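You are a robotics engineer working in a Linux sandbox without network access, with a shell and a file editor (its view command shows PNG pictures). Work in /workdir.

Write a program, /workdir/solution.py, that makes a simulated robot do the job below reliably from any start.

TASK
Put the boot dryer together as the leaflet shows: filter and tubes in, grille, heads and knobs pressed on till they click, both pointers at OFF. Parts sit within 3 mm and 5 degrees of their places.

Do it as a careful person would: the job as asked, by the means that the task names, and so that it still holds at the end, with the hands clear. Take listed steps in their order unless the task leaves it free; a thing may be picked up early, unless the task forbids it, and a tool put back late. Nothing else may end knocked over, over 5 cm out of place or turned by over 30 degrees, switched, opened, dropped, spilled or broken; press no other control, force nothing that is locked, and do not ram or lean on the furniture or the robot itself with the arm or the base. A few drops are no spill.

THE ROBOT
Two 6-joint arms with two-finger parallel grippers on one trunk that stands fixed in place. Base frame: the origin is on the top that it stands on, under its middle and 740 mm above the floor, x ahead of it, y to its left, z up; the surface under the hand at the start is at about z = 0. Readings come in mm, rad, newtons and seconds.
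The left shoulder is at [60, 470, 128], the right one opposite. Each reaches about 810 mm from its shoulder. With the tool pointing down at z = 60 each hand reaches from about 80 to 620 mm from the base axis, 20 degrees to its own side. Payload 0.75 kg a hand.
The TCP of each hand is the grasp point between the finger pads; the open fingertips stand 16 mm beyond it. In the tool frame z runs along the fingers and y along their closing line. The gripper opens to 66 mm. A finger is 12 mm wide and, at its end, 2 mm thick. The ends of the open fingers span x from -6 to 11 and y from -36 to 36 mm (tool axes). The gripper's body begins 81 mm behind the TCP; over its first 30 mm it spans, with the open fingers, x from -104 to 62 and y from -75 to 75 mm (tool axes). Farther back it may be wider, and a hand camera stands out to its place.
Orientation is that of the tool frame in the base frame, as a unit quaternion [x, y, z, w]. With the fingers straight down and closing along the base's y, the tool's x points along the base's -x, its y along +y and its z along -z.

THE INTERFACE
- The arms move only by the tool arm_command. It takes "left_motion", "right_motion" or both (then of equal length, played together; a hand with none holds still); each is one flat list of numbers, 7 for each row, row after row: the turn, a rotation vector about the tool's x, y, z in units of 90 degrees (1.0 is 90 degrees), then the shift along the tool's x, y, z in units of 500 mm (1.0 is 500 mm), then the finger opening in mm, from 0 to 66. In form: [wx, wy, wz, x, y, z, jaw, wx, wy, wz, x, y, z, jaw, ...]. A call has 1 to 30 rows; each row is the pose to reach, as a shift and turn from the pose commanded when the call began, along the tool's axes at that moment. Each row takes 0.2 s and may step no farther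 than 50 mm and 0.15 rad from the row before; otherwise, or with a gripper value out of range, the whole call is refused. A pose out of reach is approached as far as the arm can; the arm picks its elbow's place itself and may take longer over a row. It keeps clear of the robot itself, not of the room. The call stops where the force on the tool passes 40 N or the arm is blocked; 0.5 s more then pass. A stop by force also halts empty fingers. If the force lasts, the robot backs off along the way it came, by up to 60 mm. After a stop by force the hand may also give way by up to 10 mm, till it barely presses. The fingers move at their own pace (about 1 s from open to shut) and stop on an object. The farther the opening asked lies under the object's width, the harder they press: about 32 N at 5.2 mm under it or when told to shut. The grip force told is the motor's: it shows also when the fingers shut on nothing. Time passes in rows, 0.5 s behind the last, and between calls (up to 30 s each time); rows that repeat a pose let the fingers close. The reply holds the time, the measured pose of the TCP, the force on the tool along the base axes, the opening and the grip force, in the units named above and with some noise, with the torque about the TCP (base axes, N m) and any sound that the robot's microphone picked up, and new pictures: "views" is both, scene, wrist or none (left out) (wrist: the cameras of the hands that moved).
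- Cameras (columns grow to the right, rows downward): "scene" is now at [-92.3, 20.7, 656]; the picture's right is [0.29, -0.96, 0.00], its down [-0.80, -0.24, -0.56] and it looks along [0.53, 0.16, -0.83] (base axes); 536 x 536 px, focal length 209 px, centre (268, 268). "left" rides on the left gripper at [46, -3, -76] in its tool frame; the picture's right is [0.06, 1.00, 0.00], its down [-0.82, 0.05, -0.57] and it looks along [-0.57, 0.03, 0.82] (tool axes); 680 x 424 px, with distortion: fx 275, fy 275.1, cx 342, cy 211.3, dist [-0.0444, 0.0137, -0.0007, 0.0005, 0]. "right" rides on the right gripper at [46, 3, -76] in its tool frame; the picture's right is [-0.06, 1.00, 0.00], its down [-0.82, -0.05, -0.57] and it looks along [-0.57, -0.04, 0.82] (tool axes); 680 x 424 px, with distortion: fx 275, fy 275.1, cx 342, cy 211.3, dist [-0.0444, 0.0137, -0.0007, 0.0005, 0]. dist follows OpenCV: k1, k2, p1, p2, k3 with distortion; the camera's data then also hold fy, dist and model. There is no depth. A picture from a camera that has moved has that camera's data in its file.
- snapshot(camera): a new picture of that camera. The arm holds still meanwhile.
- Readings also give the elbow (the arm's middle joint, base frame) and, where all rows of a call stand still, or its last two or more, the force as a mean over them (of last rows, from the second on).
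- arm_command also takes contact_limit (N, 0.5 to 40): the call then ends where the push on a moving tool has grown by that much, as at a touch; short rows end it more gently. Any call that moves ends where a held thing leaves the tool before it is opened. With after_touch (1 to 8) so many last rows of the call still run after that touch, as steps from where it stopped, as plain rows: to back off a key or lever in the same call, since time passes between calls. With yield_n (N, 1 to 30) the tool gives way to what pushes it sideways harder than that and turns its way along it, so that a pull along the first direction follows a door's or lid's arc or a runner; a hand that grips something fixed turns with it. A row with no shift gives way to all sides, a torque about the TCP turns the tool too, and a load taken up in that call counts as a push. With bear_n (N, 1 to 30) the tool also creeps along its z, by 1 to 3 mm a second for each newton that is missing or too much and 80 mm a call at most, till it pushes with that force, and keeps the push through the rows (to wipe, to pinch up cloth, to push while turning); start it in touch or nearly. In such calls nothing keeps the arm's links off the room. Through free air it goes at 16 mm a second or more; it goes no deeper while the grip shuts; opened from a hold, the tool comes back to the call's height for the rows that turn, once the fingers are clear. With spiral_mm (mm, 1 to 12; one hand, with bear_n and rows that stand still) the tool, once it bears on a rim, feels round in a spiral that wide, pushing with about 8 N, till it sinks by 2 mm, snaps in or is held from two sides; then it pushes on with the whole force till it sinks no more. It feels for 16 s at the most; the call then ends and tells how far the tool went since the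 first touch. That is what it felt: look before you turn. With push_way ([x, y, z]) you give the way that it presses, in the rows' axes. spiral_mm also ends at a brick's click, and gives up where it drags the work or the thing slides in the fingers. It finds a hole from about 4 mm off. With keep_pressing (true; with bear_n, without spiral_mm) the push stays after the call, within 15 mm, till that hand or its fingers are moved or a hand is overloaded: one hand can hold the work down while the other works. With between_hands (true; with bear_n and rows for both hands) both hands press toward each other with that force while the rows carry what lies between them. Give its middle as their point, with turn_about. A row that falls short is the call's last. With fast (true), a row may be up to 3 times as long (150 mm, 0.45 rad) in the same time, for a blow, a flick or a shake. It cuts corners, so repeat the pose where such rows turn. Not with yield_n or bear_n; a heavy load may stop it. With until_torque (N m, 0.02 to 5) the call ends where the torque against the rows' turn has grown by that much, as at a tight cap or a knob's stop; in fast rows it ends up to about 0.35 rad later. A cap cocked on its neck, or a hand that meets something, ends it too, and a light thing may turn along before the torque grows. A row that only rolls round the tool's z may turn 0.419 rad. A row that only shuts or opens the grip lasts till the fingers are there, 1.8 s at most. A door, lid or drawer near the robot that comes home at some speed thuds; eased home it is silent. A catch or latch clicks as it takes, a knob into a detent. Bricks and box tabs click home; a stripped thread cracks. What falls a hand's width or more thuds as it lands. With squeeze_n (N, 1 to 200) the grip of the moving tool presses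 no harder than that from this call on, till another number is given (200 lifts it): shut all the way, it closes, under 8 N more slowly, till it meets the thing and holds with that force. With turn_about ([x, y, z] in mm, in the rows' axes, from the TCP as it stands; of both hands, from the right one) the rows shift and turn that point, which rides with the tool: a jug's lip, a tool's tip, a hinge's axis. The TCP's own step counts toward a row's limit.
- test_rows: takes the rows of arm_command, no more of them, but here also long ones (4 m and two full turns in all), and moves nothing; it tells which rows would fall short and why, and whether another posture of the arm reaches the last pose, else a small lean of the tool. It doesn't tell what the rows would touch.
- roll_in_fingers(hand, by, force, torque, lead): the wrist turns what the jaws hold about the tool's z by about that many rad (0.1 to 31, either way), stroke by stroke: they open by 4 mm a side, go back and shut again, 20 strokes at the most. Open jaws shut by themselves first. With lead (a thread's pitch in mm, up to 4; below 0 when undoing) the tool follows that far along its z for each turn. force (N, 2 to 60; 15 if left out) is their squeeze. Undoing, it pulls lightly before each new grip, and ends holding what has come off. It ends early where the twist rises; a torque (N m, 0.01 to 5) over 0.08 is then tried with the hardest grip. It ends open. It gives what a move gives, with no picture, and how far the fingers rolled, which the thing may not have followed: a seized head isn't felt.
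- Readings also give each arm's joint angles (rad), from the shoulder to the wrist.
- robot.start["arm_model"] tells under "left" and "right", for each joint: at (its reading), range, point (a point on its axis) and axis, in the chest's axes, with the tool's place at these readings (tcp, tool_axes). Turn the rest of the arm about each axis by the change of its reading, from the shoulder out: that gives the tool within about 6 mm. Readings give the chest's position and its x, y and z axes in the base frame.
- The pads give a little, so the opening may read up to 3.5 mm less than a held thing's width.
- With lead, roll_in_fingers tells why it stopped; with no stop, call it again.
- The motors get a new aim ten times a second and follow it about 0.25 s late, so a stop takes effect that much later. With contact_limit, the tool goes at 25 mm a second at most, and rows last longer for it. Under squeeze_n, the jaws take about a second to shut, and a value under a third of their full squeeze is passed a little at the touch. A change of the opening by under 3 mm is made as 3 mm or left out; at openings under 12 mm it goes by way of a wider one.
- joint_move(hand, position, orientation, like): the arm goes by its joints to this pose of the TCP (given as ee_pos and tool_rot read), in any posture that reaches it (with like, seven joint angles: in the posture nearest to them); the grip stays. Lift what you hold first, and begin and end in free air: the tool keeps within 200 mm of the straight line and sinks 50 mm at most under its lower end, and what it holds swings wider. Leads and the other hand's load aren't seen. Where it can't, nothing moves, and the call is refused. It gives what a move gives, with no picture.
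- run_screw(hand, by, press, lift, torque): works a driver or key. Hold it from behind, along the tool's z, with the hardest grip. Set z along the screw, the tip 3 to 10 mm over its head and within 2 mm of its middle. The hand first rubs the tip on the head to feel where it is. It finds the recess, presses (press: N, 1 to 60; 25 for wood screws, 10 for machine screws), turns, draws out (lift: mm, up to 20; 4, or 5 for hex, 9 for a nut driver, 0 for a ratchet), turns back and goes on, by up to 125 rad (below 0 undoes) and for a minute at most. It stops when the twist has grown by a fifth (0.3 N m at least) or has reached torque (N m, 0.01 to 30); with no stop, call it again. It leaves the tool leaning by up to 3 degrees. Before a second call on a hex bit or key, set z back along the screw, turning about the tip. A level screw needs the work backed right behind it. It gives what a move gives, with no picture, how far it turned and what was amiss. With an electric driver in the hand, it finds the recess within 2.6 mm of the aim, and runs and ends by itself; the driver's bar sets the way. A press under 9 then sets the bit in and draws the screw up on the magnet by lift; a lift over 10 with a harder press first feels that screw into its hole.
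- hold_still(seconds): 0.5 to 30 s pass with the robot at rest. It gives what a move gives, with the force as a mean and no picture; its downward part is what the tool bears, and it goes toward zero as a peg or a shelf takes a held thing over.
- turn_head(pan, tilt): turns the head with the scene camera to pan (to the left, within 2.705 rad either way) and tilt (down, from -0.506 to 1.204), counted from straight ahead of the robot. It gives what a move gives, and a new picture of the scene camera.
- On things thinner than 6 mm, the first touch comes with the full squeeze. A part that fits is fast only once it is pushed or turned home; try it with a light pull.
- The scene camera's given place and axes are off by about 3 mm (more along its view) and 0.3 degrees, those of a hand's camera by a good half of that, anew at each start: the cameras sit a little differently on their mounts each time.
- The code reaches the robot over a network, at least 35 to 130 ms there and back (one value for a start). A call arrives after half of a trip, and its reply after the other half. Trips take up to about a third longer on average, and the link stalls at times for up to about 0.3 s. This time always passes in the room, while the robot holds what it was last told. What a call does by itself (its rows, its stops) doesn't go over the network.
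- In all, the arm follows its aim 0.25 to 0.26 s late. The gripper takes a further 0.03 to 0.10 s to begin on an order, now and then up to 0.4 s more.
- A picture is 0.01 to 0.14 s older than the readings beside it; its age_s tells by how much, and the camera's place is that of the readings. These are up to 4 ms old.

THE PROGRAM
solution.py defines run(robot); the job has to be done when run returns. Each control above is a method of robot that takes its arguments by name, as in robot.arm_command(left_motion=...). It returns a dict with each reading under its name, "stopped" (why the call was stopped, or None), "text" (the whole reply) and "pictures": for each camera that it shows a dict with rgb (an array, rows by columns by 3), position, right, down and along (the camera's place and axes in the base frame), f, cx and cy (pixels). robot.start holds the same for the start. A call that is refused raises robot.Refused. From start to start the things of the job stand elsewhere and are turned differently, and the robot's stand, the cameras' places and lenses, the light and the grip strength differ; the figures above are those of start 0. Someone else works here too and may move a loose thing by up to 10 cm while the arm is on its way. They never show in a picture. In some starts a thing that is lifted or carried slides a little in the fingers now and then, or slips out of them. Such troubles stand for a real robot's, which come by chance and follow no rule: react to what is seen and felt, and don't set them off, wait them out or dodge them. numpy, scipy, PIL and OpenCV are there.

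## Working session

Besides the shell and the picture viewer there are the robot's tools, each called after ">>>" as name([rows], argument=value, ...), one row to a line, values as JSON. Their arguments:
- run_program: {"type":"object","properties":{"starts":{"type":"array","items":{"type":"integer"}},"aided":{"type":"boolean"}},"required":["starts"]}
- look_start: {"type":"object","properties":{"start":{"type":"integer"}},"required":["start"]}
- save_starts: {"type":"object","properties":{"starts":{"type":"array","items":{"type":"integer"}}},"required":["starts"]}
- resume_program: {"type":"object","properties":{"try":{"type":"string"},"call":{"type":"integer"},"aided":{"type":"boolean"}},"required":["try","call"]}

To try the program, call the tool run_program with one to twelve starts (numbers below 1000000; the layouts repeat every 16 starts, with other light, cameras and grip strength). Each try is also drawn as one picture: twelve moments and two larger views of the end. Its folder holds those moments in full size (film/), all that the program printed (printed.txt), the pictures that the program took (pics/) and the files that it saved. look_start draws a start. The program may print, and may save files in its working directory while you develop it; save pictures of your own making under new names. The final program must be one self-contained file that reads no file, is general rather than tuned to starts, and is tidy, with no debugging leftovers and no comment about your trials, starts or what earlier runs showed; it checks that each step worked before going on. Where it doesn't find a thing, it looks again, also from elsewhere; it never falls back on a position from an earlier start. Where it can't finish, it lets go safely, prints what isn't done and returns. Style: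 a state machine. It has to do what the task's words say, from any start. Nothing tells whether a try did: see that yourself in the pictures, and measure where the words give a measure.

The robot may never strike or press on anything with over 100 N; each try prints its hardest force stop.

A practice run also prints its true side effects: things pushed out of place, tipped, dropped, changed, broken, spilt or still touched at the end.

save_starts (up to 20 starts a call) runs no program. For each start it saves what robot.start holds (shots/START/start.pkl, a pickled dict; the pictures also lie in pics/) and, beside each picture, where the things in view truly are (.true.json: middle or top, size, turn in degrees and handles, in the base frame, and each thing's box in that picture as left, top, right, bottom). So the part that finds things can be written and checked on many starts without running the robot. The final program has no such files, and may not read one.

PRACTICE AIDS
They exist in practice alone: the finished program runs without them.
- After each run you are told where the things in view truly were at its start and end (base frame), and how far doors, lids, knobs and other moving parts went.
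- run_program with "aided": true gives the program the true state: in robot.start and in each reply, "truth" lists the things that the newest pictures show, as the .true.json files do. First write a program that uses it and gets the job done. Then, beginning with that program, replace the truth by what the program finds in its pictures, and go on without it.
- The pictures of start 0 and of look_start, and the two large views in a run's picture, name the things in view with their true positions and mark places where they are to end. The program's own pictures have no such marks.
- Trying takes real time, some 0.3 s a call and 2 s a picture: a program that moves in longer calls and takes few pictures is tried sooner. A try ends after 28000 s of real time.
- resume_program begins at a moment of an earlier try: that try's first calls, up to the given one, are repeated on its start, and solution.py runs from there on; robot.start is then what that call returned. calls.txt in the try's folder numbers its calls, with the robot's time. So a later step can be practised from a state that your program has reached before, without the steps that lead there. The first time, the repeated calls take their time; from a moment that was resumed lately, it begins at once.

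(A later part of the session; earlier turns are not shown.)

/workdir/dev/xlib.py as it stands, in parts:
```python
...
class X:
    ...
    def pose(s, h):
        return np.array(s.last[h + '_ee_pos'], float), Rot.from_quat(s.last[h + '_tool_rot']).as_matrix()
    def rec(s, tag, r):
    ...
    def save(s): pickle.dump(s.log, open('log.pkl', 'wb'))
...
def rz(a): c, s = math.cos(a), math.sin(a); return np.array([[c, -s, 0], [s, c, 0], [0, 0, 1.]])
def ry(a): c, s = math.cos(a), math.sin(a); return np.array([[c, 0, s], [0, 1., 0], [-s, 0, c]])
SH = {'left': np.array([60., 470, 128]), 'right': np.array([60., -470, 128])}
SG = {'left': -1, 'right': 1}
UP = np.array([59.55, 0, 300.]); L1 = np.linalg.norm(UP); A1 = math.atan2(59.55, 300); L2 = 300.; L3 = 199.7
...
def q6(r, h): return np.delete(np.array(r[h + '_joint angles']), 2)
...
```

View /tmp/a.png

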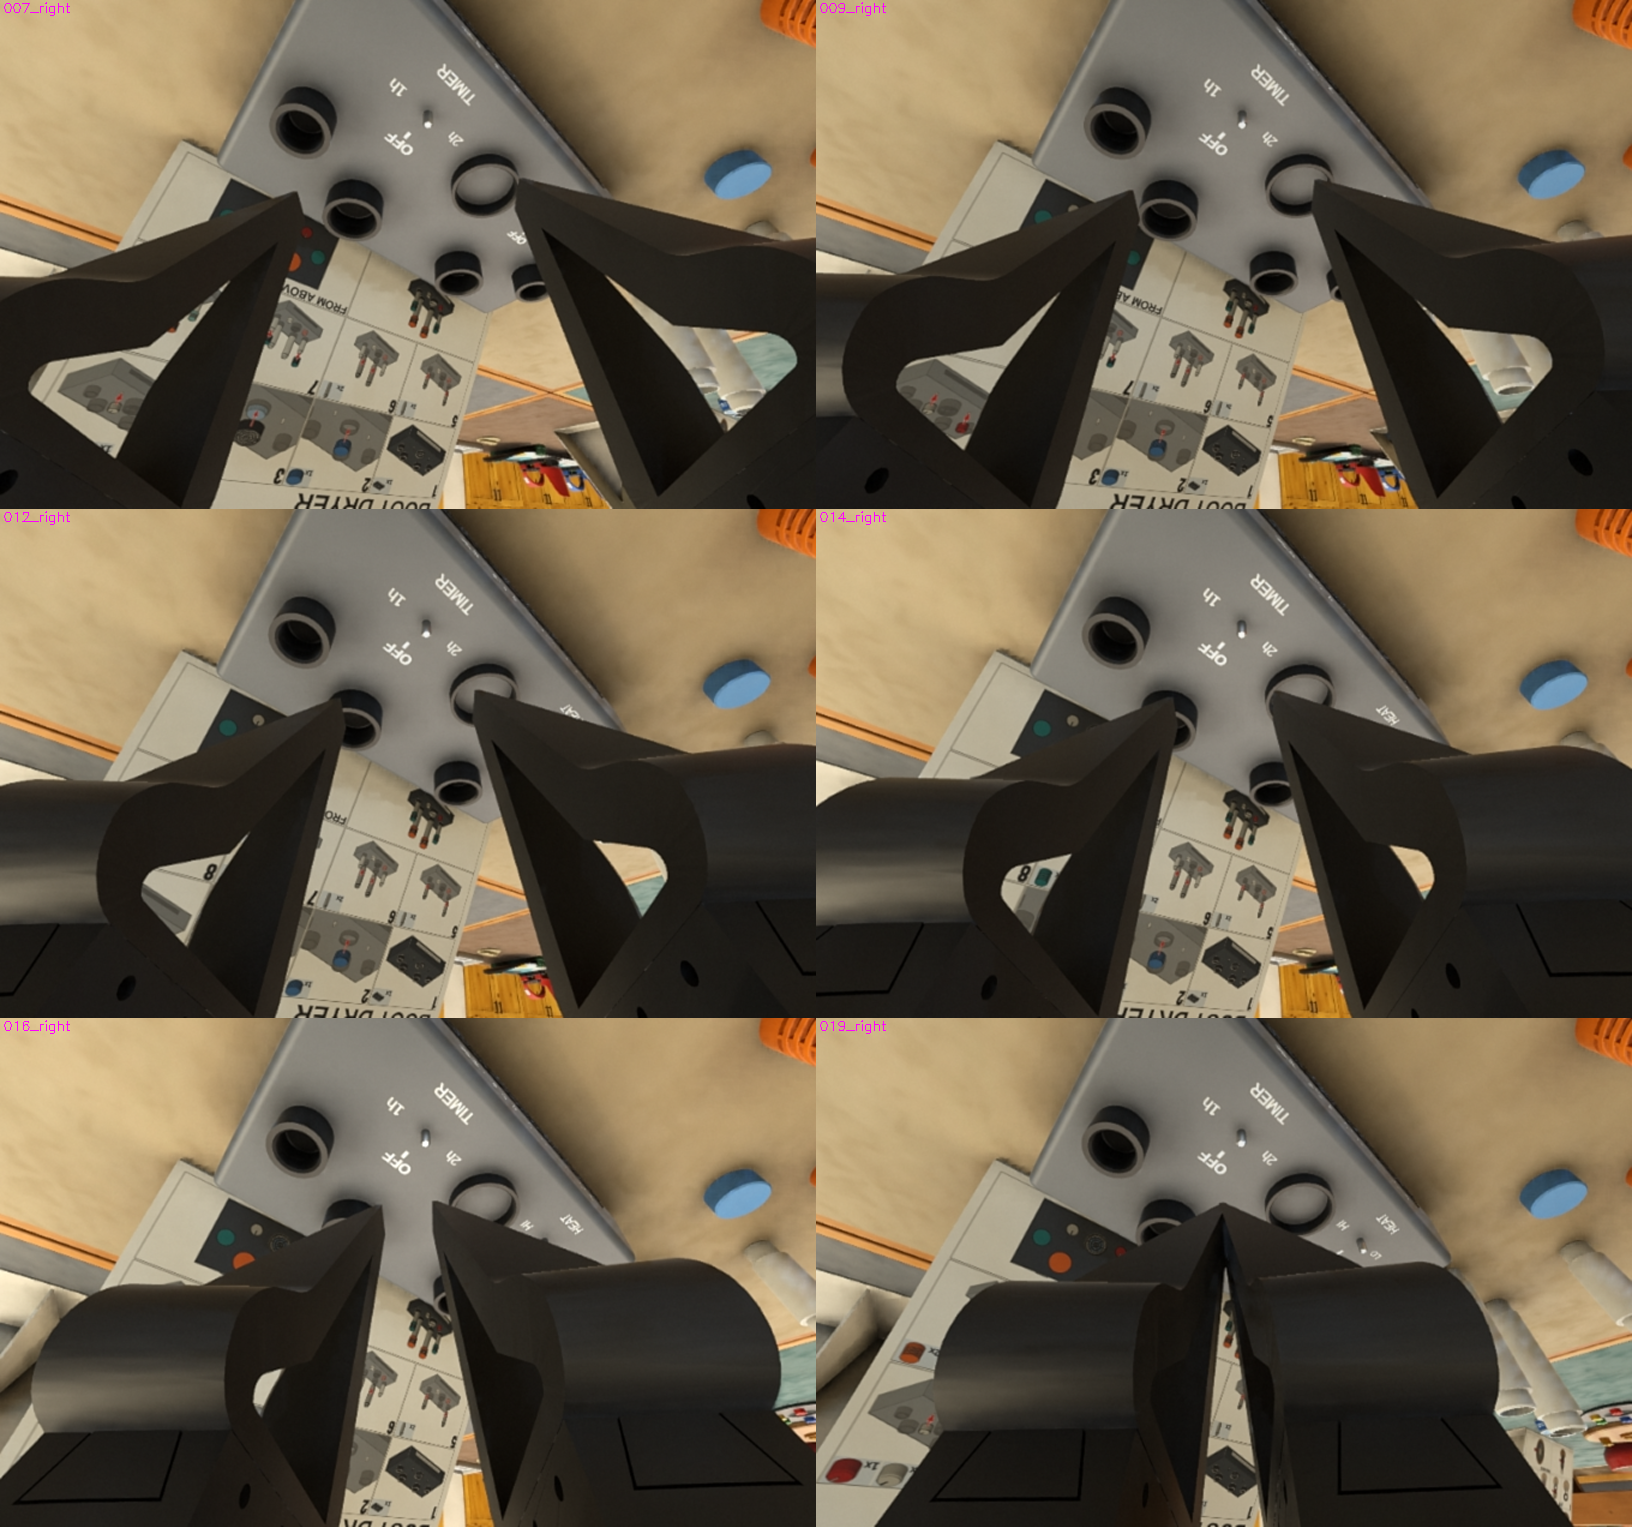

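```bash
cd /workdir; cat > dev/geo.py <<'EOF'
import sys; sys.path.insert(0,'/workdir/dev')
from xlib import *
import cv2
from scipy.optimize import least_squares
def views(run):
    log=pickle.load(open(f'/workdir/runs/{run}/log.pkl','rb')); out=[]; last=None
    for tag,r,cmd in log:
        if 'clock' in r: last=r
        for c,p in r.get('pictures',{}).items():
            if c=='scene': continue
            T=r.get('truth',[])
            out.append(dict(h=c,pic=p,R=np.array([p['right'],p['down'],p['along']]).T,t=np.array(p['position'],float),truth=T,r=last,gap=last[c+'_finger_gap'],run=run))
    return out
def proj(v,P,R=None,t=None):
    R=v['R'] if R is None else R; t=v['t'] if t is None else t; p=v['pic']
    X=(P-t)@R; z=np.maximum(X[:,2],1); x=X[:,0]/z; y=X[:,1]/z; r2=np.minimum(x*x+y*y,4)
    k1,k2,p1,p2,_=p['dist']; f=1+k1*r2+k2*r2*r2
    return np.c_[p['f']*(x*f+2*p1*x*y+p2*(r2+2*x*x))+p['cx'],p['fy']*(y*f+p1*(r2+2*y*y)+2*p2*x*y)+p['cy']]
def fmask(v):
    h=v['h']; s=1 if h=='right' else -1
    R=np.array([[-0.0603*s,0.9982,0.0008],[-0.817,-0.0497*s,-0.574],[-0.5735,-0.035*s,0.8185]]).T; t=np.array([46.7,2.2*s+0.5,-76])
    m=np.zeros((424,680),np.uint8)
    for sg in (-1,1):
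        P=np.array([[9,-1,17],[9,3,17],[21,30,-38],[22,45,-46],[22,80,-46],[-21,80,-62],[-22,0,-60],[-7,-1,17]],float)
        P[:,1]=sg*(P[:,1]+v['gap']/2)
        X=(P-t)@R; uv=X[:,:2]/X[:,2:]*265+[342,211.3]
        cv2.fillPoly(m,[np.round(uv).astype(np.int32)],1)
    return cv2.dilate(m,np.ones((7,7),np.uint8))
G0=dict(H=68,bx=60,by=45,bro=21,bri=17,bz=88,gx=124,gy=5,gro=16.5,gri=12.5,gz=88,wy=-38,wro=26,wri=22,wz=81,sx=68,sy=-48,sz=82)
def collars(g): return [(s*g['bx'],g['by'],g['bro'],g['bri'],g['bz']) for s in(-1,1)]+[(s*g['gx'],g['gy'],g['gro'],g['gri'],g['gz']) for s in(-1,1)]+[(0,g['wy'],g['wro'],g['wri'],g['wz'])]
def model(g,cam):
    P=[];D=[];V=[]
    a=np.linspace(0,2*np.pi,48,endpoint=False); u=np.c_[np.cos(a),np.sin(a),0*a]; up=np.array([0,0,1.])
    for k,(x,y,ro,ri,z) in enumerate(collars(g)):
        c=np.array([x,y,0]); d=cam-c; L=np.hypot(*d[:2]); f=(u@d)
        tg=np.c_[-u[:,1],u[:,0],0*a]
        near=(f-ro)/np.linalg.norm(d-[0,0,z])
        P+=[c+ro*u+z*up]; D+=[np.c_[tg,-up+0*u]]; V+=[near>0.12]
        P+=[c+ro*u+g['H']*up]; D+=[np.c_[tg,up+0*u]]; V+=[near>0.12]
        P+=[c+ri*u+z*up]; D+=[np.c_[tg,-u]]; V+=[((f-ri)/np.linalg.norm(d-[0,0,z])<-0.12)|(k<4)]
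        b=math.atan2(d[1],d[0]); w=math.acos(min(1,ro/L))
        for s in(-1,1):
            n=np.array([math.cos(b+s*w),math.sin(b+s*w),0]); zz=np.linspace(g['H']+2,z-2,6)
            P+=[c+ro*n+zz[:,None]*up]; D+=[np.tile(np.r_[up,-n],(6,1))]; V+=[np.full(6,L>ro*3)]
    P=np.vstack(P);D=np.vstack(D);V=np.concatenate(V)
    return P,D,V
def measure(v,gray,m,P,D,V,R,t,L):
    uv=proj(v,P,R,t); tg=proj(v,P+D[:,:3]*.2,R,t)-uv; n=np.c_[-tg[:,1],tg[:,0]]/np.linalg.norm(tg,axis=1)[:,None].clip(1e-9)
    dk=proj(v,P+D[:,3:]*.2,R,t)-uv; n*=np.where((dk*n).sum(1)>0,-1,1)[:,None]
    ok=V&(uv[:,0]>3)&(uv[:,0]<676)&(uv[:,1]>3)&(uv[:,1]<420)
    ij=np.clip(np.round(uv).astype(int),0,[679,423]); ok&=m[ij[:,1],ij[:,0]]==0
    if L is None: return uv,n,ok
    s=np.arange(-L-1,L+1.01,.5); Q=(uv[:,None]+n[:,None]*s[None,:,None]).astype(np.float32)
    I=cv2.remap(gray,Q[...,0],Q[...,1],cv2.INTER_CUBIC,borderMode=cv2.BORDER_REPLICATE)
    g=I[:,2:]-I[:,:-2]; s=s[1:-1]; k=1+np.argmax(g[:,1:-1]*np.exp(-.5*(s[1:-1]/L)**2),1); i=np.arange(len(k))
    a,b,c=g[i,k-1],g[i,k],g[i,k+1]; off=s[k]+.5*np.clip(.5*(a-c)/np.minimum(a-2*b+c,-1e-6),-1,1)
    return uv+n*off[:,None],n,ok&(b>3)
def basepose(v):
    b=[o for o in v['truth'] if o['name']=='dryer base'][0]
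    return rz(math.radians(b['yaw'])),np.array([*b['centre'][:2],0.])
def fit(v,g,coarse=True):
    gray=cv2.GaussianBlur(cv2.cvtColor(v['pic']['rgb'],cv2.COLOR_RGB2GRAY).astype(np.float32),(0,0),.6); m=fmask(v)
    Rb,tb=basepose(v); v['R0']=Rb.T@v['R']; v['t0']=Rb.T@(v['t']-tb)
    if coarse:
        R,t=v['R0'],v['t0']; P,D,V=model(g,t)
        G=cv2.GaussianBlur(gray,(0,0),2); gx=cv2.Sobel(G,-1,1,0)/8; gy=cv2.Sobel(G,-1,0,1)/8; best=(-1,)
        gx[m>0]=0; gy[m>0]=0
        sh=np.array([(i,j) for i in range(-40,41,2) for j in range(-40,41,2)])
        for roll in range(-6,7,2):
            R1=R@rz(math.radians(roll)); uv,n,ok=measure(v,gray,m*0,P,D,V,R1,t,None)
            ij=np.clip(np.round(uv[ok][None]+sh[:,None]).astype(int),0,[679,423])
            sc=np.clip(gx[ij[...,1],ij[...,0]]*n[ok,0]+gy[ij[...,1],ij[...,0]]*n[ok,1],-6,6).sum(1); k=sc.argmax()
            if sc[k]>best[0]: best=(sc[k],R1@Rot.from_rotvec([sh[k,1]/300,-sh[k,0]/300,0]).as_matrix())
        v['Rf'],v['tf']=best[1],t
    for L in ((8,6,4,3,2,2) if coarse else (2,2)):
        R,t=v['Rf'],v['tf']; P,D,V=model(g,t); e,n,ok=measure(v,gray,m,P,D,V,R,t,L)
        f=lambda x: np.r_[((proj(v,P[ok],R@Rot.from_rotvec(x[:3]/200).as_matrix(),t+x[3:])-e[ok])*n[ok]).sum(1),x*.02]
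        s=least_squares(f,np.zeros(6),loss='cauchy',f_scale=L/4); x=s.x
        v['Rf'],v['tf']=R@Rot.from_rotvec(x[:3]/200).as_matrix(),t+x[3:]
    v['e'],v['n'],v['ok']=e,n,ok; v['res']=np.median(abs(s.fun[:-6])) if ok.any() else 9
def draw(v,g):
    im=cv2.resize(v['pic']['rgb'][...,::-1],None,fx=2,fy=2,interpolation=cv2.INTER_CUBIC); m=fmask(v)
    P,D,V=model(g,v['tf']); uv,n,ok=measure(v,None,m,P,D,V,v['Rf'],v['tf'],None)
    for p in uv[ok]: cv2.circle(im,tuple(np.round(p*2+.5).astype(int)),1,(0,255,0),-1)
    cs,_=cv2.findContours(m,cv2.RETR_LIST,cv2.CHAIN_APPROX_SIMPLE); cv2.drawContours(im,[c*2 for c in cs],-1,(255,0,255),1)
    return im
if __name__=='__main__':
    VS=[v for run in('004_start3','004_start12') for v in views(run)]
    g=dict(G0); keys=[k for k in g if k not in('sx','sy','sz','H','wy')]
    from scipy.sparse import lil_matrix
    for it in range(5):
        for v in VS: fit(v,g,it<3)
        U=[v for v in VS if v['ok'].sum()>150 and v['res']<(1.2 if it<2 else .5)]
        def f(x):
            gg={**g,**dict(zip(keys,x))}; out=[]
            for i,v in enumerate(U):
                y=x[len(keys)+6*i:][:6]; P,D,V=model(gg,v['tf']); ok=v['ok']
                out.append(((proj(v,P[ok],v['Rf']@Rot.from_rotvec(y[:3]/200).as_matrix(),v['tf']+y[3:])-v['e'][ok])*v['n'][ok]).sum(1))
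            return np.r_[np.concatenate(out),(gg['gx']-124)*30]
        x0=np.r_[[g[k] for k in keys],np.zeros(6*len(U))]; S=lil_matrix((len(f(x0)),len(x0))); S[:,:len(keys)]=1; a=0
        for i,v in enumerate(U): b=a+v['ok'].sum(); S[a:b,len(keys)+6*i:len(keys)+6*i+6]=1; a=b
        s=least_squares(f,x0,jac_sparsity=S,loss='cauchy',f_scale=.5,max_nfev=15,x_scale='jac')
        g.update(zip(keys,s.x)); print(len(U),np.median(abs(s.fun)),{k:round(float(a),2) for k,a in g.items()})
        for i,v in enumerate(U): y=s.x[len(keys)+6*i:][:6]; v['Rf']=v['Rf']@Rot.from_rotvec(y[:3]/200).as_matrix(); v['tf']=v['tf']+y[3:]
    pickle.dump((g,VS),open('/tmp/geo.pkl','wb'))
    cv2.imwrite('/tmp/a.png',np.vstack([draw(VS[i],g) for i in(1,27)]))
EOF
time python3 dev/geo.py
```

```text
86 0.43619928457455265 {'H': 68.0, 'bx': 59.96, 'by': 44.66, 'bro': 21.73, 'bri': 17.42, 'bz': 88.83, 'gx': 123.68, 'gy': 4.82, 'gro': 17.06, 'gri': 12.78, 'gz': 88.5, 'wy': -38.0, 'wro': 25.69, 'wri': 22.39, 'wz': 80.53, 'sx': 68.0, 'sy': -48.0, 'sz': 82.0}
86 0.3852516675544645 {'H': 68.0, 'bx': 59.92, 'by': 44.45, 'bro': 21.95, 'bri': 17.8, 'bz': 89.27, 'gx': 123.58, 'gy': 4.53, 'gro': 17.39, 'gri': 12.98, 'gz': 88.78, 'wy': -38.0, 'wro': 25.36, 'wri': 22.72, 'wz': 80.06, 'sx': 68.0, 'sy': -48.0, 'sz': 82.0}
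72 0.31341479499028624 {'H': 68.0, 'bx': 59.9, 'by': 44.24, 'bro': 22.16, 'bri': 18.17, 'bz': 89.61, 'gx': 123.62, 'gy': 4.33, 'gro': 17.69, 'gri': 13.61, 'gz': 89.23, 'wy': -38.0, 'wro': 25.01, 'wri': 22.86, 'wz': 79.77, 'sx': 68.0, 'sy': -48.0, 'sz': 82.0}
86 0.25148072761077955 {'H': 68.0, 'bx': 59.88, 'by': 44.11, 'bro': 22.34, 'bri': 18.47, 'bz': 89.74, 'gx': 123.64, 'gy': 4.22, 'gro': 17.96, 'gri': 14.1, 'gz': 89.6, 'wy': -38.0, 'wro': 24.81, 'wri': 22.89, 'wz': 79.74, 'sx': 68.0, 'sy': -48.0, 'sz': 82.0}
87 0.20674927661693393 {'H': 68.0, 'bx': 59.86, 'by': 43.9, 'bro': 22.44, 'bri': 18.58, 'bz': 89.82, 'gx': 123.66, 'gy': 4.0, 'gro': 18.02, 'gri': 14.18, 'gz': 89.71, 'wy': -38.0, 'wro': 24.67, 'wri': 22.89, 'wz': 79.8, 'sx': 68.0, 'sy': -48.0, 'sz': 82.0}
real	2m10.538s
user	2m16.702s
sys	0m1.107s
```

View /tmp/a.png

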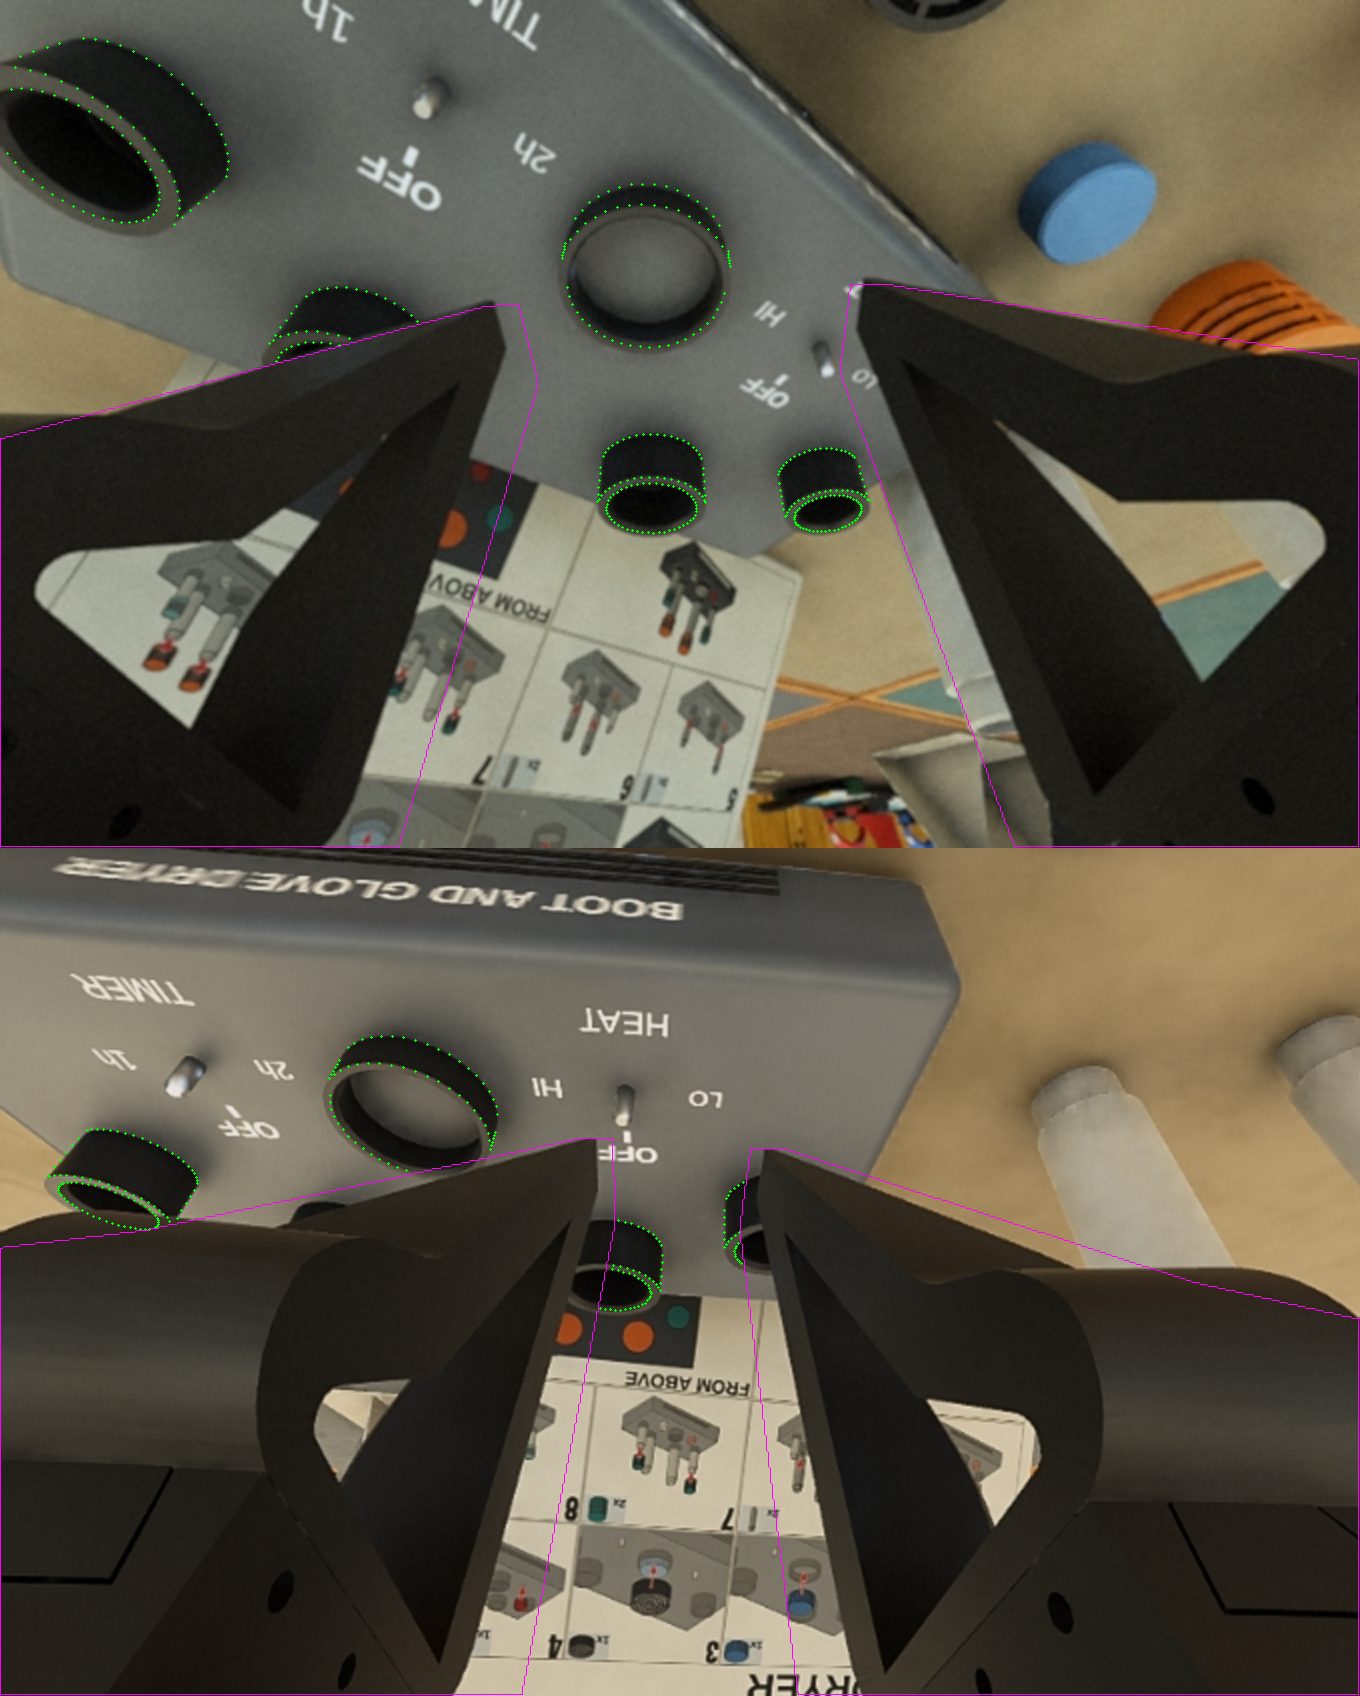

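```bash
cd /workdir; cat > dev/geo2.py <<'EOF'
from geo import *
g,VS=pickle.load(open('/tmp/geo.pkl','rb'))
for k in('H','bz','gz','wz'): g[k]-=2
for v in VS: v['tf']=v['tf']-[0,0,2]
keys=[k for k in g if k not in('sx','sy','sz','H','wy','gx')]
for it in range(8):
    for v in VS: fit(v,g,False)
    U=[v for v in VS if v['ok'].sum()>150 and v['res']<.5]
    A=np.zeros((len(keys),)*2); b=np.zeros(len(keys))
    for v in U:
        ok=v['ok']
        def f(x,y):
            P=model({**g,**{k:g[k]+d for k,d in zip(keys,x)}},v['tf'])[0]
            return ((proj(v,P[ok],v['Rf']@Rot.from_rotvec(y[:3]/200).as_matrix(),v['tf']+y[3:])-v['e'][ok])*v['n'][ok]).sum(1)
        n=len(keys); r=f(np.zeros(n),np.zeros(6)); E=np.eye(n+6)*.01
        J=np.array([(f(e[:n],e[n:])-r)/.01 for e in E]).T; w=1/(1+(r/.5)**2); Hh=J.T@(J*w[:,None]); gr=J.T@(r*w)
        K=Hh[:n,n:]@np.linalg.inv(Hh[n:,n:]); A+=Hh[:n,:n]-K@Hh[n:,:n]; b+=gr[:n]-K@gr[n:]
    dx=-np.linalg.solve(A,b)
    for k,d in zip(keys,dx): g[k]+=d
print(len(U),np.median([v['res'] for v in U]),{k:round(float(a),2) for k,a in g.items()})
for v in VS: fit(v,g,False)
pickle.dump((g,VS),open('/tmp/geo2.pkl','wb'))
S=4; xs,ys=np.meshgrid(np.arange(-170,170,1/S),np.arange(100,-100,-1/S)); P=np.c_[xs.ravel(),ys.ravel(),np.full(xs.size,g['H'])]
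st=[]
for v in U:
    uv=proj(v,P,v['Rf'],v['tf']).astype(np.float32).reshape(*xs.shape,2)
    gray=cv2.cvtColor(v['pic']['rgb'],cv2.COLOR_RGB2GRAY).astype(np.float32); gray[cv2.dilate(fmask(v),np.ones((21,21),np.uint8))>0]=np.nan
    I=cv2.remap(gray,uv[...,0],uv[...,1],cv2.INTER_LINEAR,borderValue=np.nan)
    I[(np.linalg.norm(P-v['tf'],axis=1)>230).reshape(xs.shape)]=np.nan
    m=np.nanmedian(I[100:-100,100:-100]); 
    if m==m: st.append((I/m*100).astype(np.float16))
O=np.vstack([np.nanmedian(np.array([s[a:a+100] for s in st],np.float32),0) for a in range(0,800,100)]); O=np.nan_to_num(O); np.save('/tmp/ortho.npy',O)
im=cv2.cvtColor(np.clip(O,0,255).astype(np.uint8),cv2.COLOR_GRAY2BGR)
for x in range(-160,161,20): cv2.line(im,((x+170)*S,0),((x+170)*S,14),(0,0,255)); cv2.putText(im,str(x),((x+170)*S+2,26),0,.4,(0,255,255))
for y in range(-90,91,10): cv2.line(im,(0,(100-y)*S),(14,(100-y)*S),(0,0,255)); cv2.putText(im,str(y),(15,(100-y)*S+4),0,.4,(0,255,255))
cv2.imwrite('/tmp/a.png',im)
for v in VS[::3]:
    h=v['h']; Rb,tb=basepose(v); M=Rot.from_quat(v['r'][h+'_tool_rot']).as_matrix(); p=np.array(v['r'][h+'_ee_pos'])
    Rt=Rb@v['Rf']; tt=Rb@v['tf']+tb; dR=Rt@v['R'].T; ptrue=tt+dR@(p-v['t'])
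    print(v['run'][4:],h[0],v['ok'].sum(),'%.2f'%v['res'],'dp',ptrue-p,'dw(tool)',M.T@np.degrees(Rot.from_matrix(dR).as_rotvec()),q6(v['r'],h))
EOF
cd dev; time python3 geo2.py 2>&1 | grep -v Warn
```

```text
  m=np.nanmedian(I[100:-100,100:-100]);
  O=np.vstack([np.nanmedian(np.array([s[a:a+100] for s in st],np.float32),0) for a in range(0,800,100)]); O=np.nan_to_num(O); np.save('/tmp/ortho.npy',O)
86 0.1312070789506161 {'H': 66.0, 'bx': 59.85, 'by': 42.73, 'bro': 22.42, 'bri': 18.56, 'bz': 87.78, 'gx': 123.66, 'gy': 2.85, 'gro': 17.92, 'gri': 14.13, 'gz': 87.93, 'wy': -38.0, 'wro': 24.95, 'wri': 22.43, 'wz': 77.82, 'sx': 68.0, 'sy': -48.0, 'sz': 82.0}
start3 r 452 0.35 dp [-4.14  5.27 -3.23] dw(tool) [-1.06  1.51  2.76] [ 1.42  0.43  0.98 -0.56  1.56  1.22]
start3 r 296 0.24 dp [-3.54  6.36 -1.85] dw(tool) [-1.49  0.35  2.9 ] [ 1.11  0.62  0.69 -0.16  1.71  0.69]
start3 r 168 0.20 dp [-3.38  5.53 -1.51] dw(tool) [-1.77  0.32  2.78] [ 1.11  0.61  0.68 -0.16  1.72  0.69]
start3 r 380 0.23 dp [-5.54  4.95 -0.04] dw(tool) [-1.24 -0.01  3.89] [ 1.25  0.2   1.52 -0.25  1.    0.49]
start3 r 446 0.28 dp [-3.18  2.33  4.27] dw(tool) [ 0.18 -1.58  4.45] [ 0.7   0.04  1.85  0.28  0.85 -0.67]
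start3 r 409 0.26 dp [-5.52  5.45  1.92] dw(tool) [-0.74 -1.13  4.  ] [ 0.95  0.1   1.61  0.03  1.08 -0.13]
start3 r 352 0.23 dp [-3.41  3.25  2.52] dw(tool) [-0.37 -1.69  3.83] [ 0.85  0.47  1.1   0.18  1.16 -0.43]
start3 r 332 0.32 dp [-4.55  5.1  -2.11] dw(tool) [-1.1   1.28  3.37] [ 1.34  0.38  1.2  -0.44  1.3   1.03]
start3 l 293 0.09 dp [-3.52 -0.39  1.15] dw(tool) [ 0.74  0.76 -1.97] [ 1.15  0.32  1.46 -0.41  1.22  1.26]
start3 l 223 0.09 dp [-3.77 -0.66  1.2 ] dw(tool) [ 0.75  0.72 -1.97] [ 1.15  0.32  1.45 -0.41  1.23  1.26]
start3 l 299 0.10 dp [-3.59 -0.39  1.19] dw(tool) [ 0.73  0.76 -1.94] [ 1.15  0.32  1.45 -0.41  1.23  1.26]
start3 l 441 0.11 dp [-2.93 -1.29  0.8 ] dw(tool) [ 0.36  1.05 -1.39] [ 1.4   0.43  1.   -0.56  1.71  1.5 ]
start3 l 227 0.11 dp [-3.3  -1.58  2.95] dw(tool) [ 0.03  1.4  -1.56] [1.01 0.41 0.92 0.13 1.75 2.06]
start3 l 227 0.08 dp [-3.11 -0.06  1.43] dw(tool) [ 0.8   0.69 -1.94] [ 1.11  0.49  1.26 -0.43  1.24  1.21]
start3 l 388 0.14 dp [-0.82 -1.46  3.  ] dw(tool) [-0.05 -1.44 -2.15] [ 0.84  0.37  1.31  0.17  1.18 -0.55]
start12 r 408 0.20 dp [ 0.57 -0.41  0.7 ] dw(tool) [ 1.34 -0.02  1.07] [ 1.22  0.41  1.18 -0.2   1.29  0.58]
start12 r 282 0.12 dp [ 0.11 -1.28 -0.18] dw(tool) [1.35 0.24 1.31] [ 1.1   0.53  0.9  -0.11  1.48  0.38]
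start12 r 164 0.13 dp [ 0.17 -0.92 -0.14] dw(tool) [1.54 0.5  1.38] [ 1.1   0.53  0.91 -0.11  1.48  0.38]
start12 r 369 0.22 dp [ 0.53  0.01 -0.32] dw(tool) [0.63 0.47 0.41] [ 1.19  0.02  1.82 -0.2   0.79  0.35]
start12 r 314 0.25 dp [1.18 0.24 1.64] dw(tool) [ 1.16 -0.83  1.21] [ 1.31  0.42  1.17 -0.27  1.39  1.01]
start12 r 328 0.21 dp [ 0.77 -0.3   0.66] dw(tool) [1.25 0.18 0.89] [ 1.14  0.13  1.53 -0.18  1.2   0.53]
start12 r 404 0.24 dp [ 1.59 -0.87  1.53] dw(tool) [ 1.29 -0.21  1.26] [ 1.31  0.33  1.18 -0.24  1.38  0.7 ]
start12 l 403 0.10 dp [-4.38  1.58 -0.81] dw(tool) [1.75 1.41 1.86] [ 1.05  0.19  1.43 -0.28  1.28  0.86]
start12 l 229 0.13 dp [-3.39  0.42  0.49] dw(tool) [ 2.13 -1.34  2.33] [ 0.62  0.33  1.2   0.03  1.51 -0.34]
start12 l 185 0.14 dp [-3.68  0.36  0.17] dw(tool) [ 2.18 -1.44  2.36] [ 0.62  0.33  1.2   0.03  1.52 -0.34]
start12 l 288 0.13 dp [-3.9   1.36 -0.32] dw(tool) [2.01 1.07 1.63] [ 0.86  0.38  1.39 -0.16  1.17  0.68]
start12 l 321 0.10 dp [-4.39  1.1  -0.94] dw(tool) [1.28 2.03 2.54] [ 0.99  0.56  0.92 -0.22  1.6   1.16]
start12 l 320 0.08 dp [-4.9   2.22 -2.3 ] dw(tool) [0.42 2.34 2.24] [ 1.18  0.41  1.24 -0.42  1.47  1.51]
start12 l 345 0.08 dp [-4.79  0.96 -0.38] dw(tool) [0.52 2.45 2.61] [ 1.1   0.4   1.12 -0.17  1.63  1.54]
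start12 l 265 0.10 dp [-4.26  2.32 -3.17] dw(tool) [-0.19  2.38  2.77] [ 1.09  0.65  0.9  -0.48  1.69  1.75]
real	0m28.274s
user	0m34.034s
sys	0m2.816s
```

View /tmp/a.png

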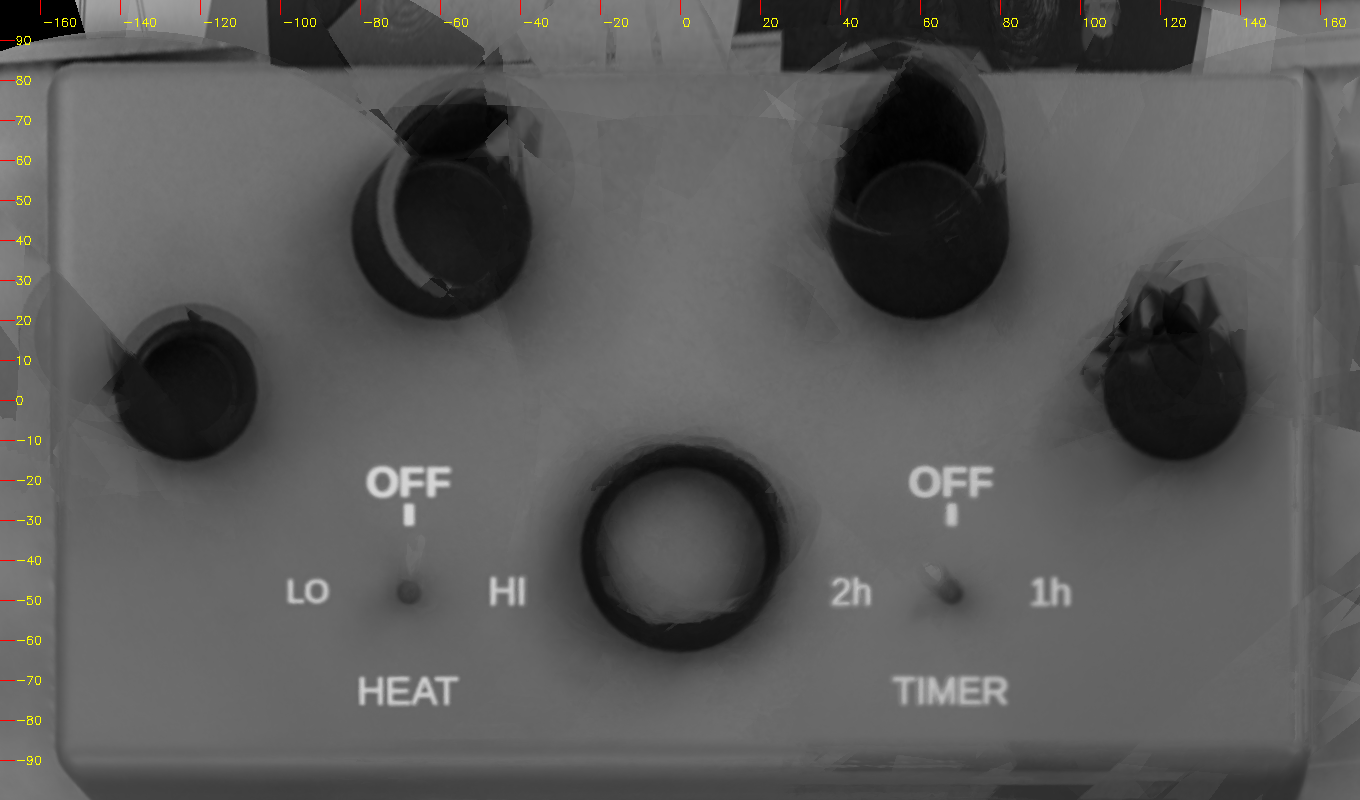

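```bash
cd /workdir/dev; cat > kin.py <<'EOF'
from geo import *
g,VS=pickle.load(open('/tmp/geo2.pkl','rb'))
def chain(h,q):
    s=SG[h]; R0=rz(s*q[0]); R=R0@ry(q[1]); e=SH[h]+R@UP; R2=R@ry(q[2]); w=e+R2[:,2]*L2; R3=R2@rz(s*q[3]); R4=R3@ry(q[4])
    p=w+R4[:,2]*L3
    return [np.array([0,0,s]),R0[:,1],R0[:,1],s*R2[:,2],R3[:,1],s*R4[:,2]],[SH[h],SH[h],e,w,w,w],p,R4@rz(s*q[5])
def basis(h,q):
    ax,pt,p,R=chain(h,q); B={}
    J=[np.r_[np.cross(a,p-o),a*200] for a,o in zip(ax,pt)]
    for i in range(6): B['q%d'%i]=J[i]/200
    for i in range(3):
        B['tt%d'%i]=np.r_[R[:,i],0,0,0]; B['tr%d'%i]=np.r_[0,0,0,R[:,i]]; B['bt%d'%i]=np.eye(6)[i]
        B['br%d'%i]=np.r_[np.cross(np.eye(3)[i],p-[410,50,0]),np.eye(3)[i]*200]/200
    com=(p+pt[3])/2
    for i in (1,2,3,4): B['g%d'%i]=J[i]/200*np.cross(com-pt[i],[0,0,-1])@ax[i]/300 if 0 else J[i]/200*(np.cross(com-pt[i],[0,0,-1])@ax[i])/(300 if i<3 else 100)
    for i in (3,4): B['s%d'%i]=J[i]/200*np.tanh((np.cross(com-pt[i],[0,0,-1])@ax[i])/10)
    for i in range(6): B['k%d'%i]=J[i]/200*(q[i]-[1,.4,1.2,0,1.3,.5][i])
    return B
for run in ('004_start3','004_start12'):
  for h in ('left','right'):
    U=[v for v in VS if v['run']==run and v['h']==h and v['ok'].sum()>150]; Y=[];BB=[]
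    for v in U:
        Rb,tb=basepose(v); p=np.array(v['r'][h+'_ee_pos']); Rt=Rb@v['Rf']; tt=Rb@(v['tf']*1.003)+tb; dR=Rt@v['R'].T
        Y.append(np.r_[tt+dR@(p-v['t'])-p,Rot.from_matrix(dR).as_rotvec()*200]); BB.append(basis(h,q6(v['r'],h)))
    Y=np.array(Y); print(run,h,len(U),'raw sd',Y.std(0))
    for ks in ('q bt br2','q bt br2 tt','q bt br2 tt tr','q bt br2 tt g','q bt br2 tt s','q bt br2 tt k','bt br tt tr'):
        names=[k for k in BB[0] if any(k.startswith(a) for a in ks.split())]
        A=np.vstack([np.array([B[k] for k in names]).T for B in BB]); x=np.linalg.solve(A.T@A+.01*np.eye(len(names)),A.T@Y.ravel())
        print('  ',ks,(Y-(A@x).reshape(-1,6)).std(0), ' '.join(f'{k}={a:.1f}' for k,a in zip(names,x)) if ks in('q bt br2 tt g',) else '')
EOF
python3 kin.py
```

```text
004_start3 left 21 raw sd [1.12 0.57 0.75 0.5  0.71 0.84]
   q bt br2 [0.59 0.48 0.35 0.23 0.44 0.14] 
   q bt br2 tt [0.19 0.23 0.32 0.23 0.41 0.12] 
   q bt br2 tt tr [0.13 0.24 0.36 0.15 0.24 0.11] 
   q bt br2 tt g [0.18 0.21 0.31 0.19 0.38 0.12] q0=-0.7 q1=-0.5 q2=-0.4 q3=3.9 q4=-3.3 q5=2.7 tt0=-0.9 bt0=-2.7 tt1=1.3 bt1=2.1 tt2=-1.8 bt2=1.4 br2=2.6 g1=0.0 g2=1.4 g3=-0.2 g4=-1.8
   q bt br2 tt s [0.21 0.24 0.32 0.2  0.39 0.11] 
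   q bt br2 tt k [0.21 0.23 0.31 0.17 0.37 0.13] 
   bt br tt tr [0.45 1.06 1.06 0.48 0.7  0.82] 
004_start3 right 22 raw sd [1.61 1.16 2.03 0.61 1.12 2.07]
   q bt br2 [0.6  0.62 0.56 0.44 0.62 0.33] 
   q bt br2 tt [0.5  0.5  0.55 0.43 0.61 0.34] 
   q bt br2 tt tr [0.52 0.44 0.54 0.44 0.61 0.32] 
   q bt br2 tt g [0.5  0.48 0.54 0.46 0.59 0.35] q0=-1.3 q1=0.3 q2=-0.0 q3=6.4 q4=-5.1 q5=6.0 tt0=-1.5 bt0=-3.5 tt1=0.7 bt1=-3.7 tt2=-1.3 bt2=2.0 br2=-4.0 g1=0.6 g2=0.3 g3=0.3 g4=0.3
   q bt br2 tt s [0.5  0.5  0.55 0.42 0.61 0.33] 
   q bt br2 tt k [0.51 0.46 0.53 0.44 0.58 0.35] 
   bt br tt tr [1.14 0.86 2.87 1.1  1.88 2.23] 
004_start12 left 22 raw sd [0.75 0.59 1.26 2.73 3.39 0.97]
   q bt br2 [0.35 0.37 0.63 0.5  0.76 0.3 ] 
   q bt br2 tt [0.34 0.22 0.61 0.5  0.76 0.29] 
   q bt br2 tt tr [0.35 0.22 0.6  0.42 0.78 0.27] 
   q bt br2 tt g [0.35 0.17 0.56 0.35 0.71 0.33] q0=-2.2 q1=0.3 q2=-4.3 q3=8.7 q4=-1.1 q5=-11.4 tt0=0.5 bt0=-2.5 tt1=0.0 bt1=4.0 tt2=-1.7 bt2=-1.9 br2=0.3 g1=-0.3 g2=3.5 g3=-1.4 g4=-2.9
   q bt br2 tt s [0.34 0.22 0.61 0.41 0.78 0.29] 
   q bt br2 tt k [0.38 0.16 0.57 0.36 0.65 0.33] 
   bt br tt tr [0.77 1.47 3.54 1.37 1.74 0.77] 
004_start12 right 21 raw sd [0.69 0.68 1.41 1.06 1.15 0.97]
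   q bt br2 [0.33 0.52 0.74 0.33 0.28 0.35] 
   q bt br2 tt [0.37 0.34 0.69 0.29 0.26 0.31] 
   q bt br2 tt tr [0.3  0.28 0.63 0.3  0.31 0.18] 
   q bt br2 tt g [0.33 0.33 0.63 0.3  0.28 0.33] q0=1.0 q1=-0.1 q2=-4.5 q3=-4.7 q4=3.5 q5=6.6 tt0=1.2 bt0=0.3 tt1=1.8 bt1=0.5 tt2=0.9 bt2=1.8 br2=0.9 g1=0.6 g2=2.7 g3=0.4 g4=0.1
   q bt br2 tt s [0.39 0.32 0.69 0.27 0.23 0.31] 
   q bt br2 tt k [0.32 0.35 0.67 0.28 0.28 0.32] 
   bt br tt tr [0.52 0.79 1.61 1.18 0.63 0.92] 
```

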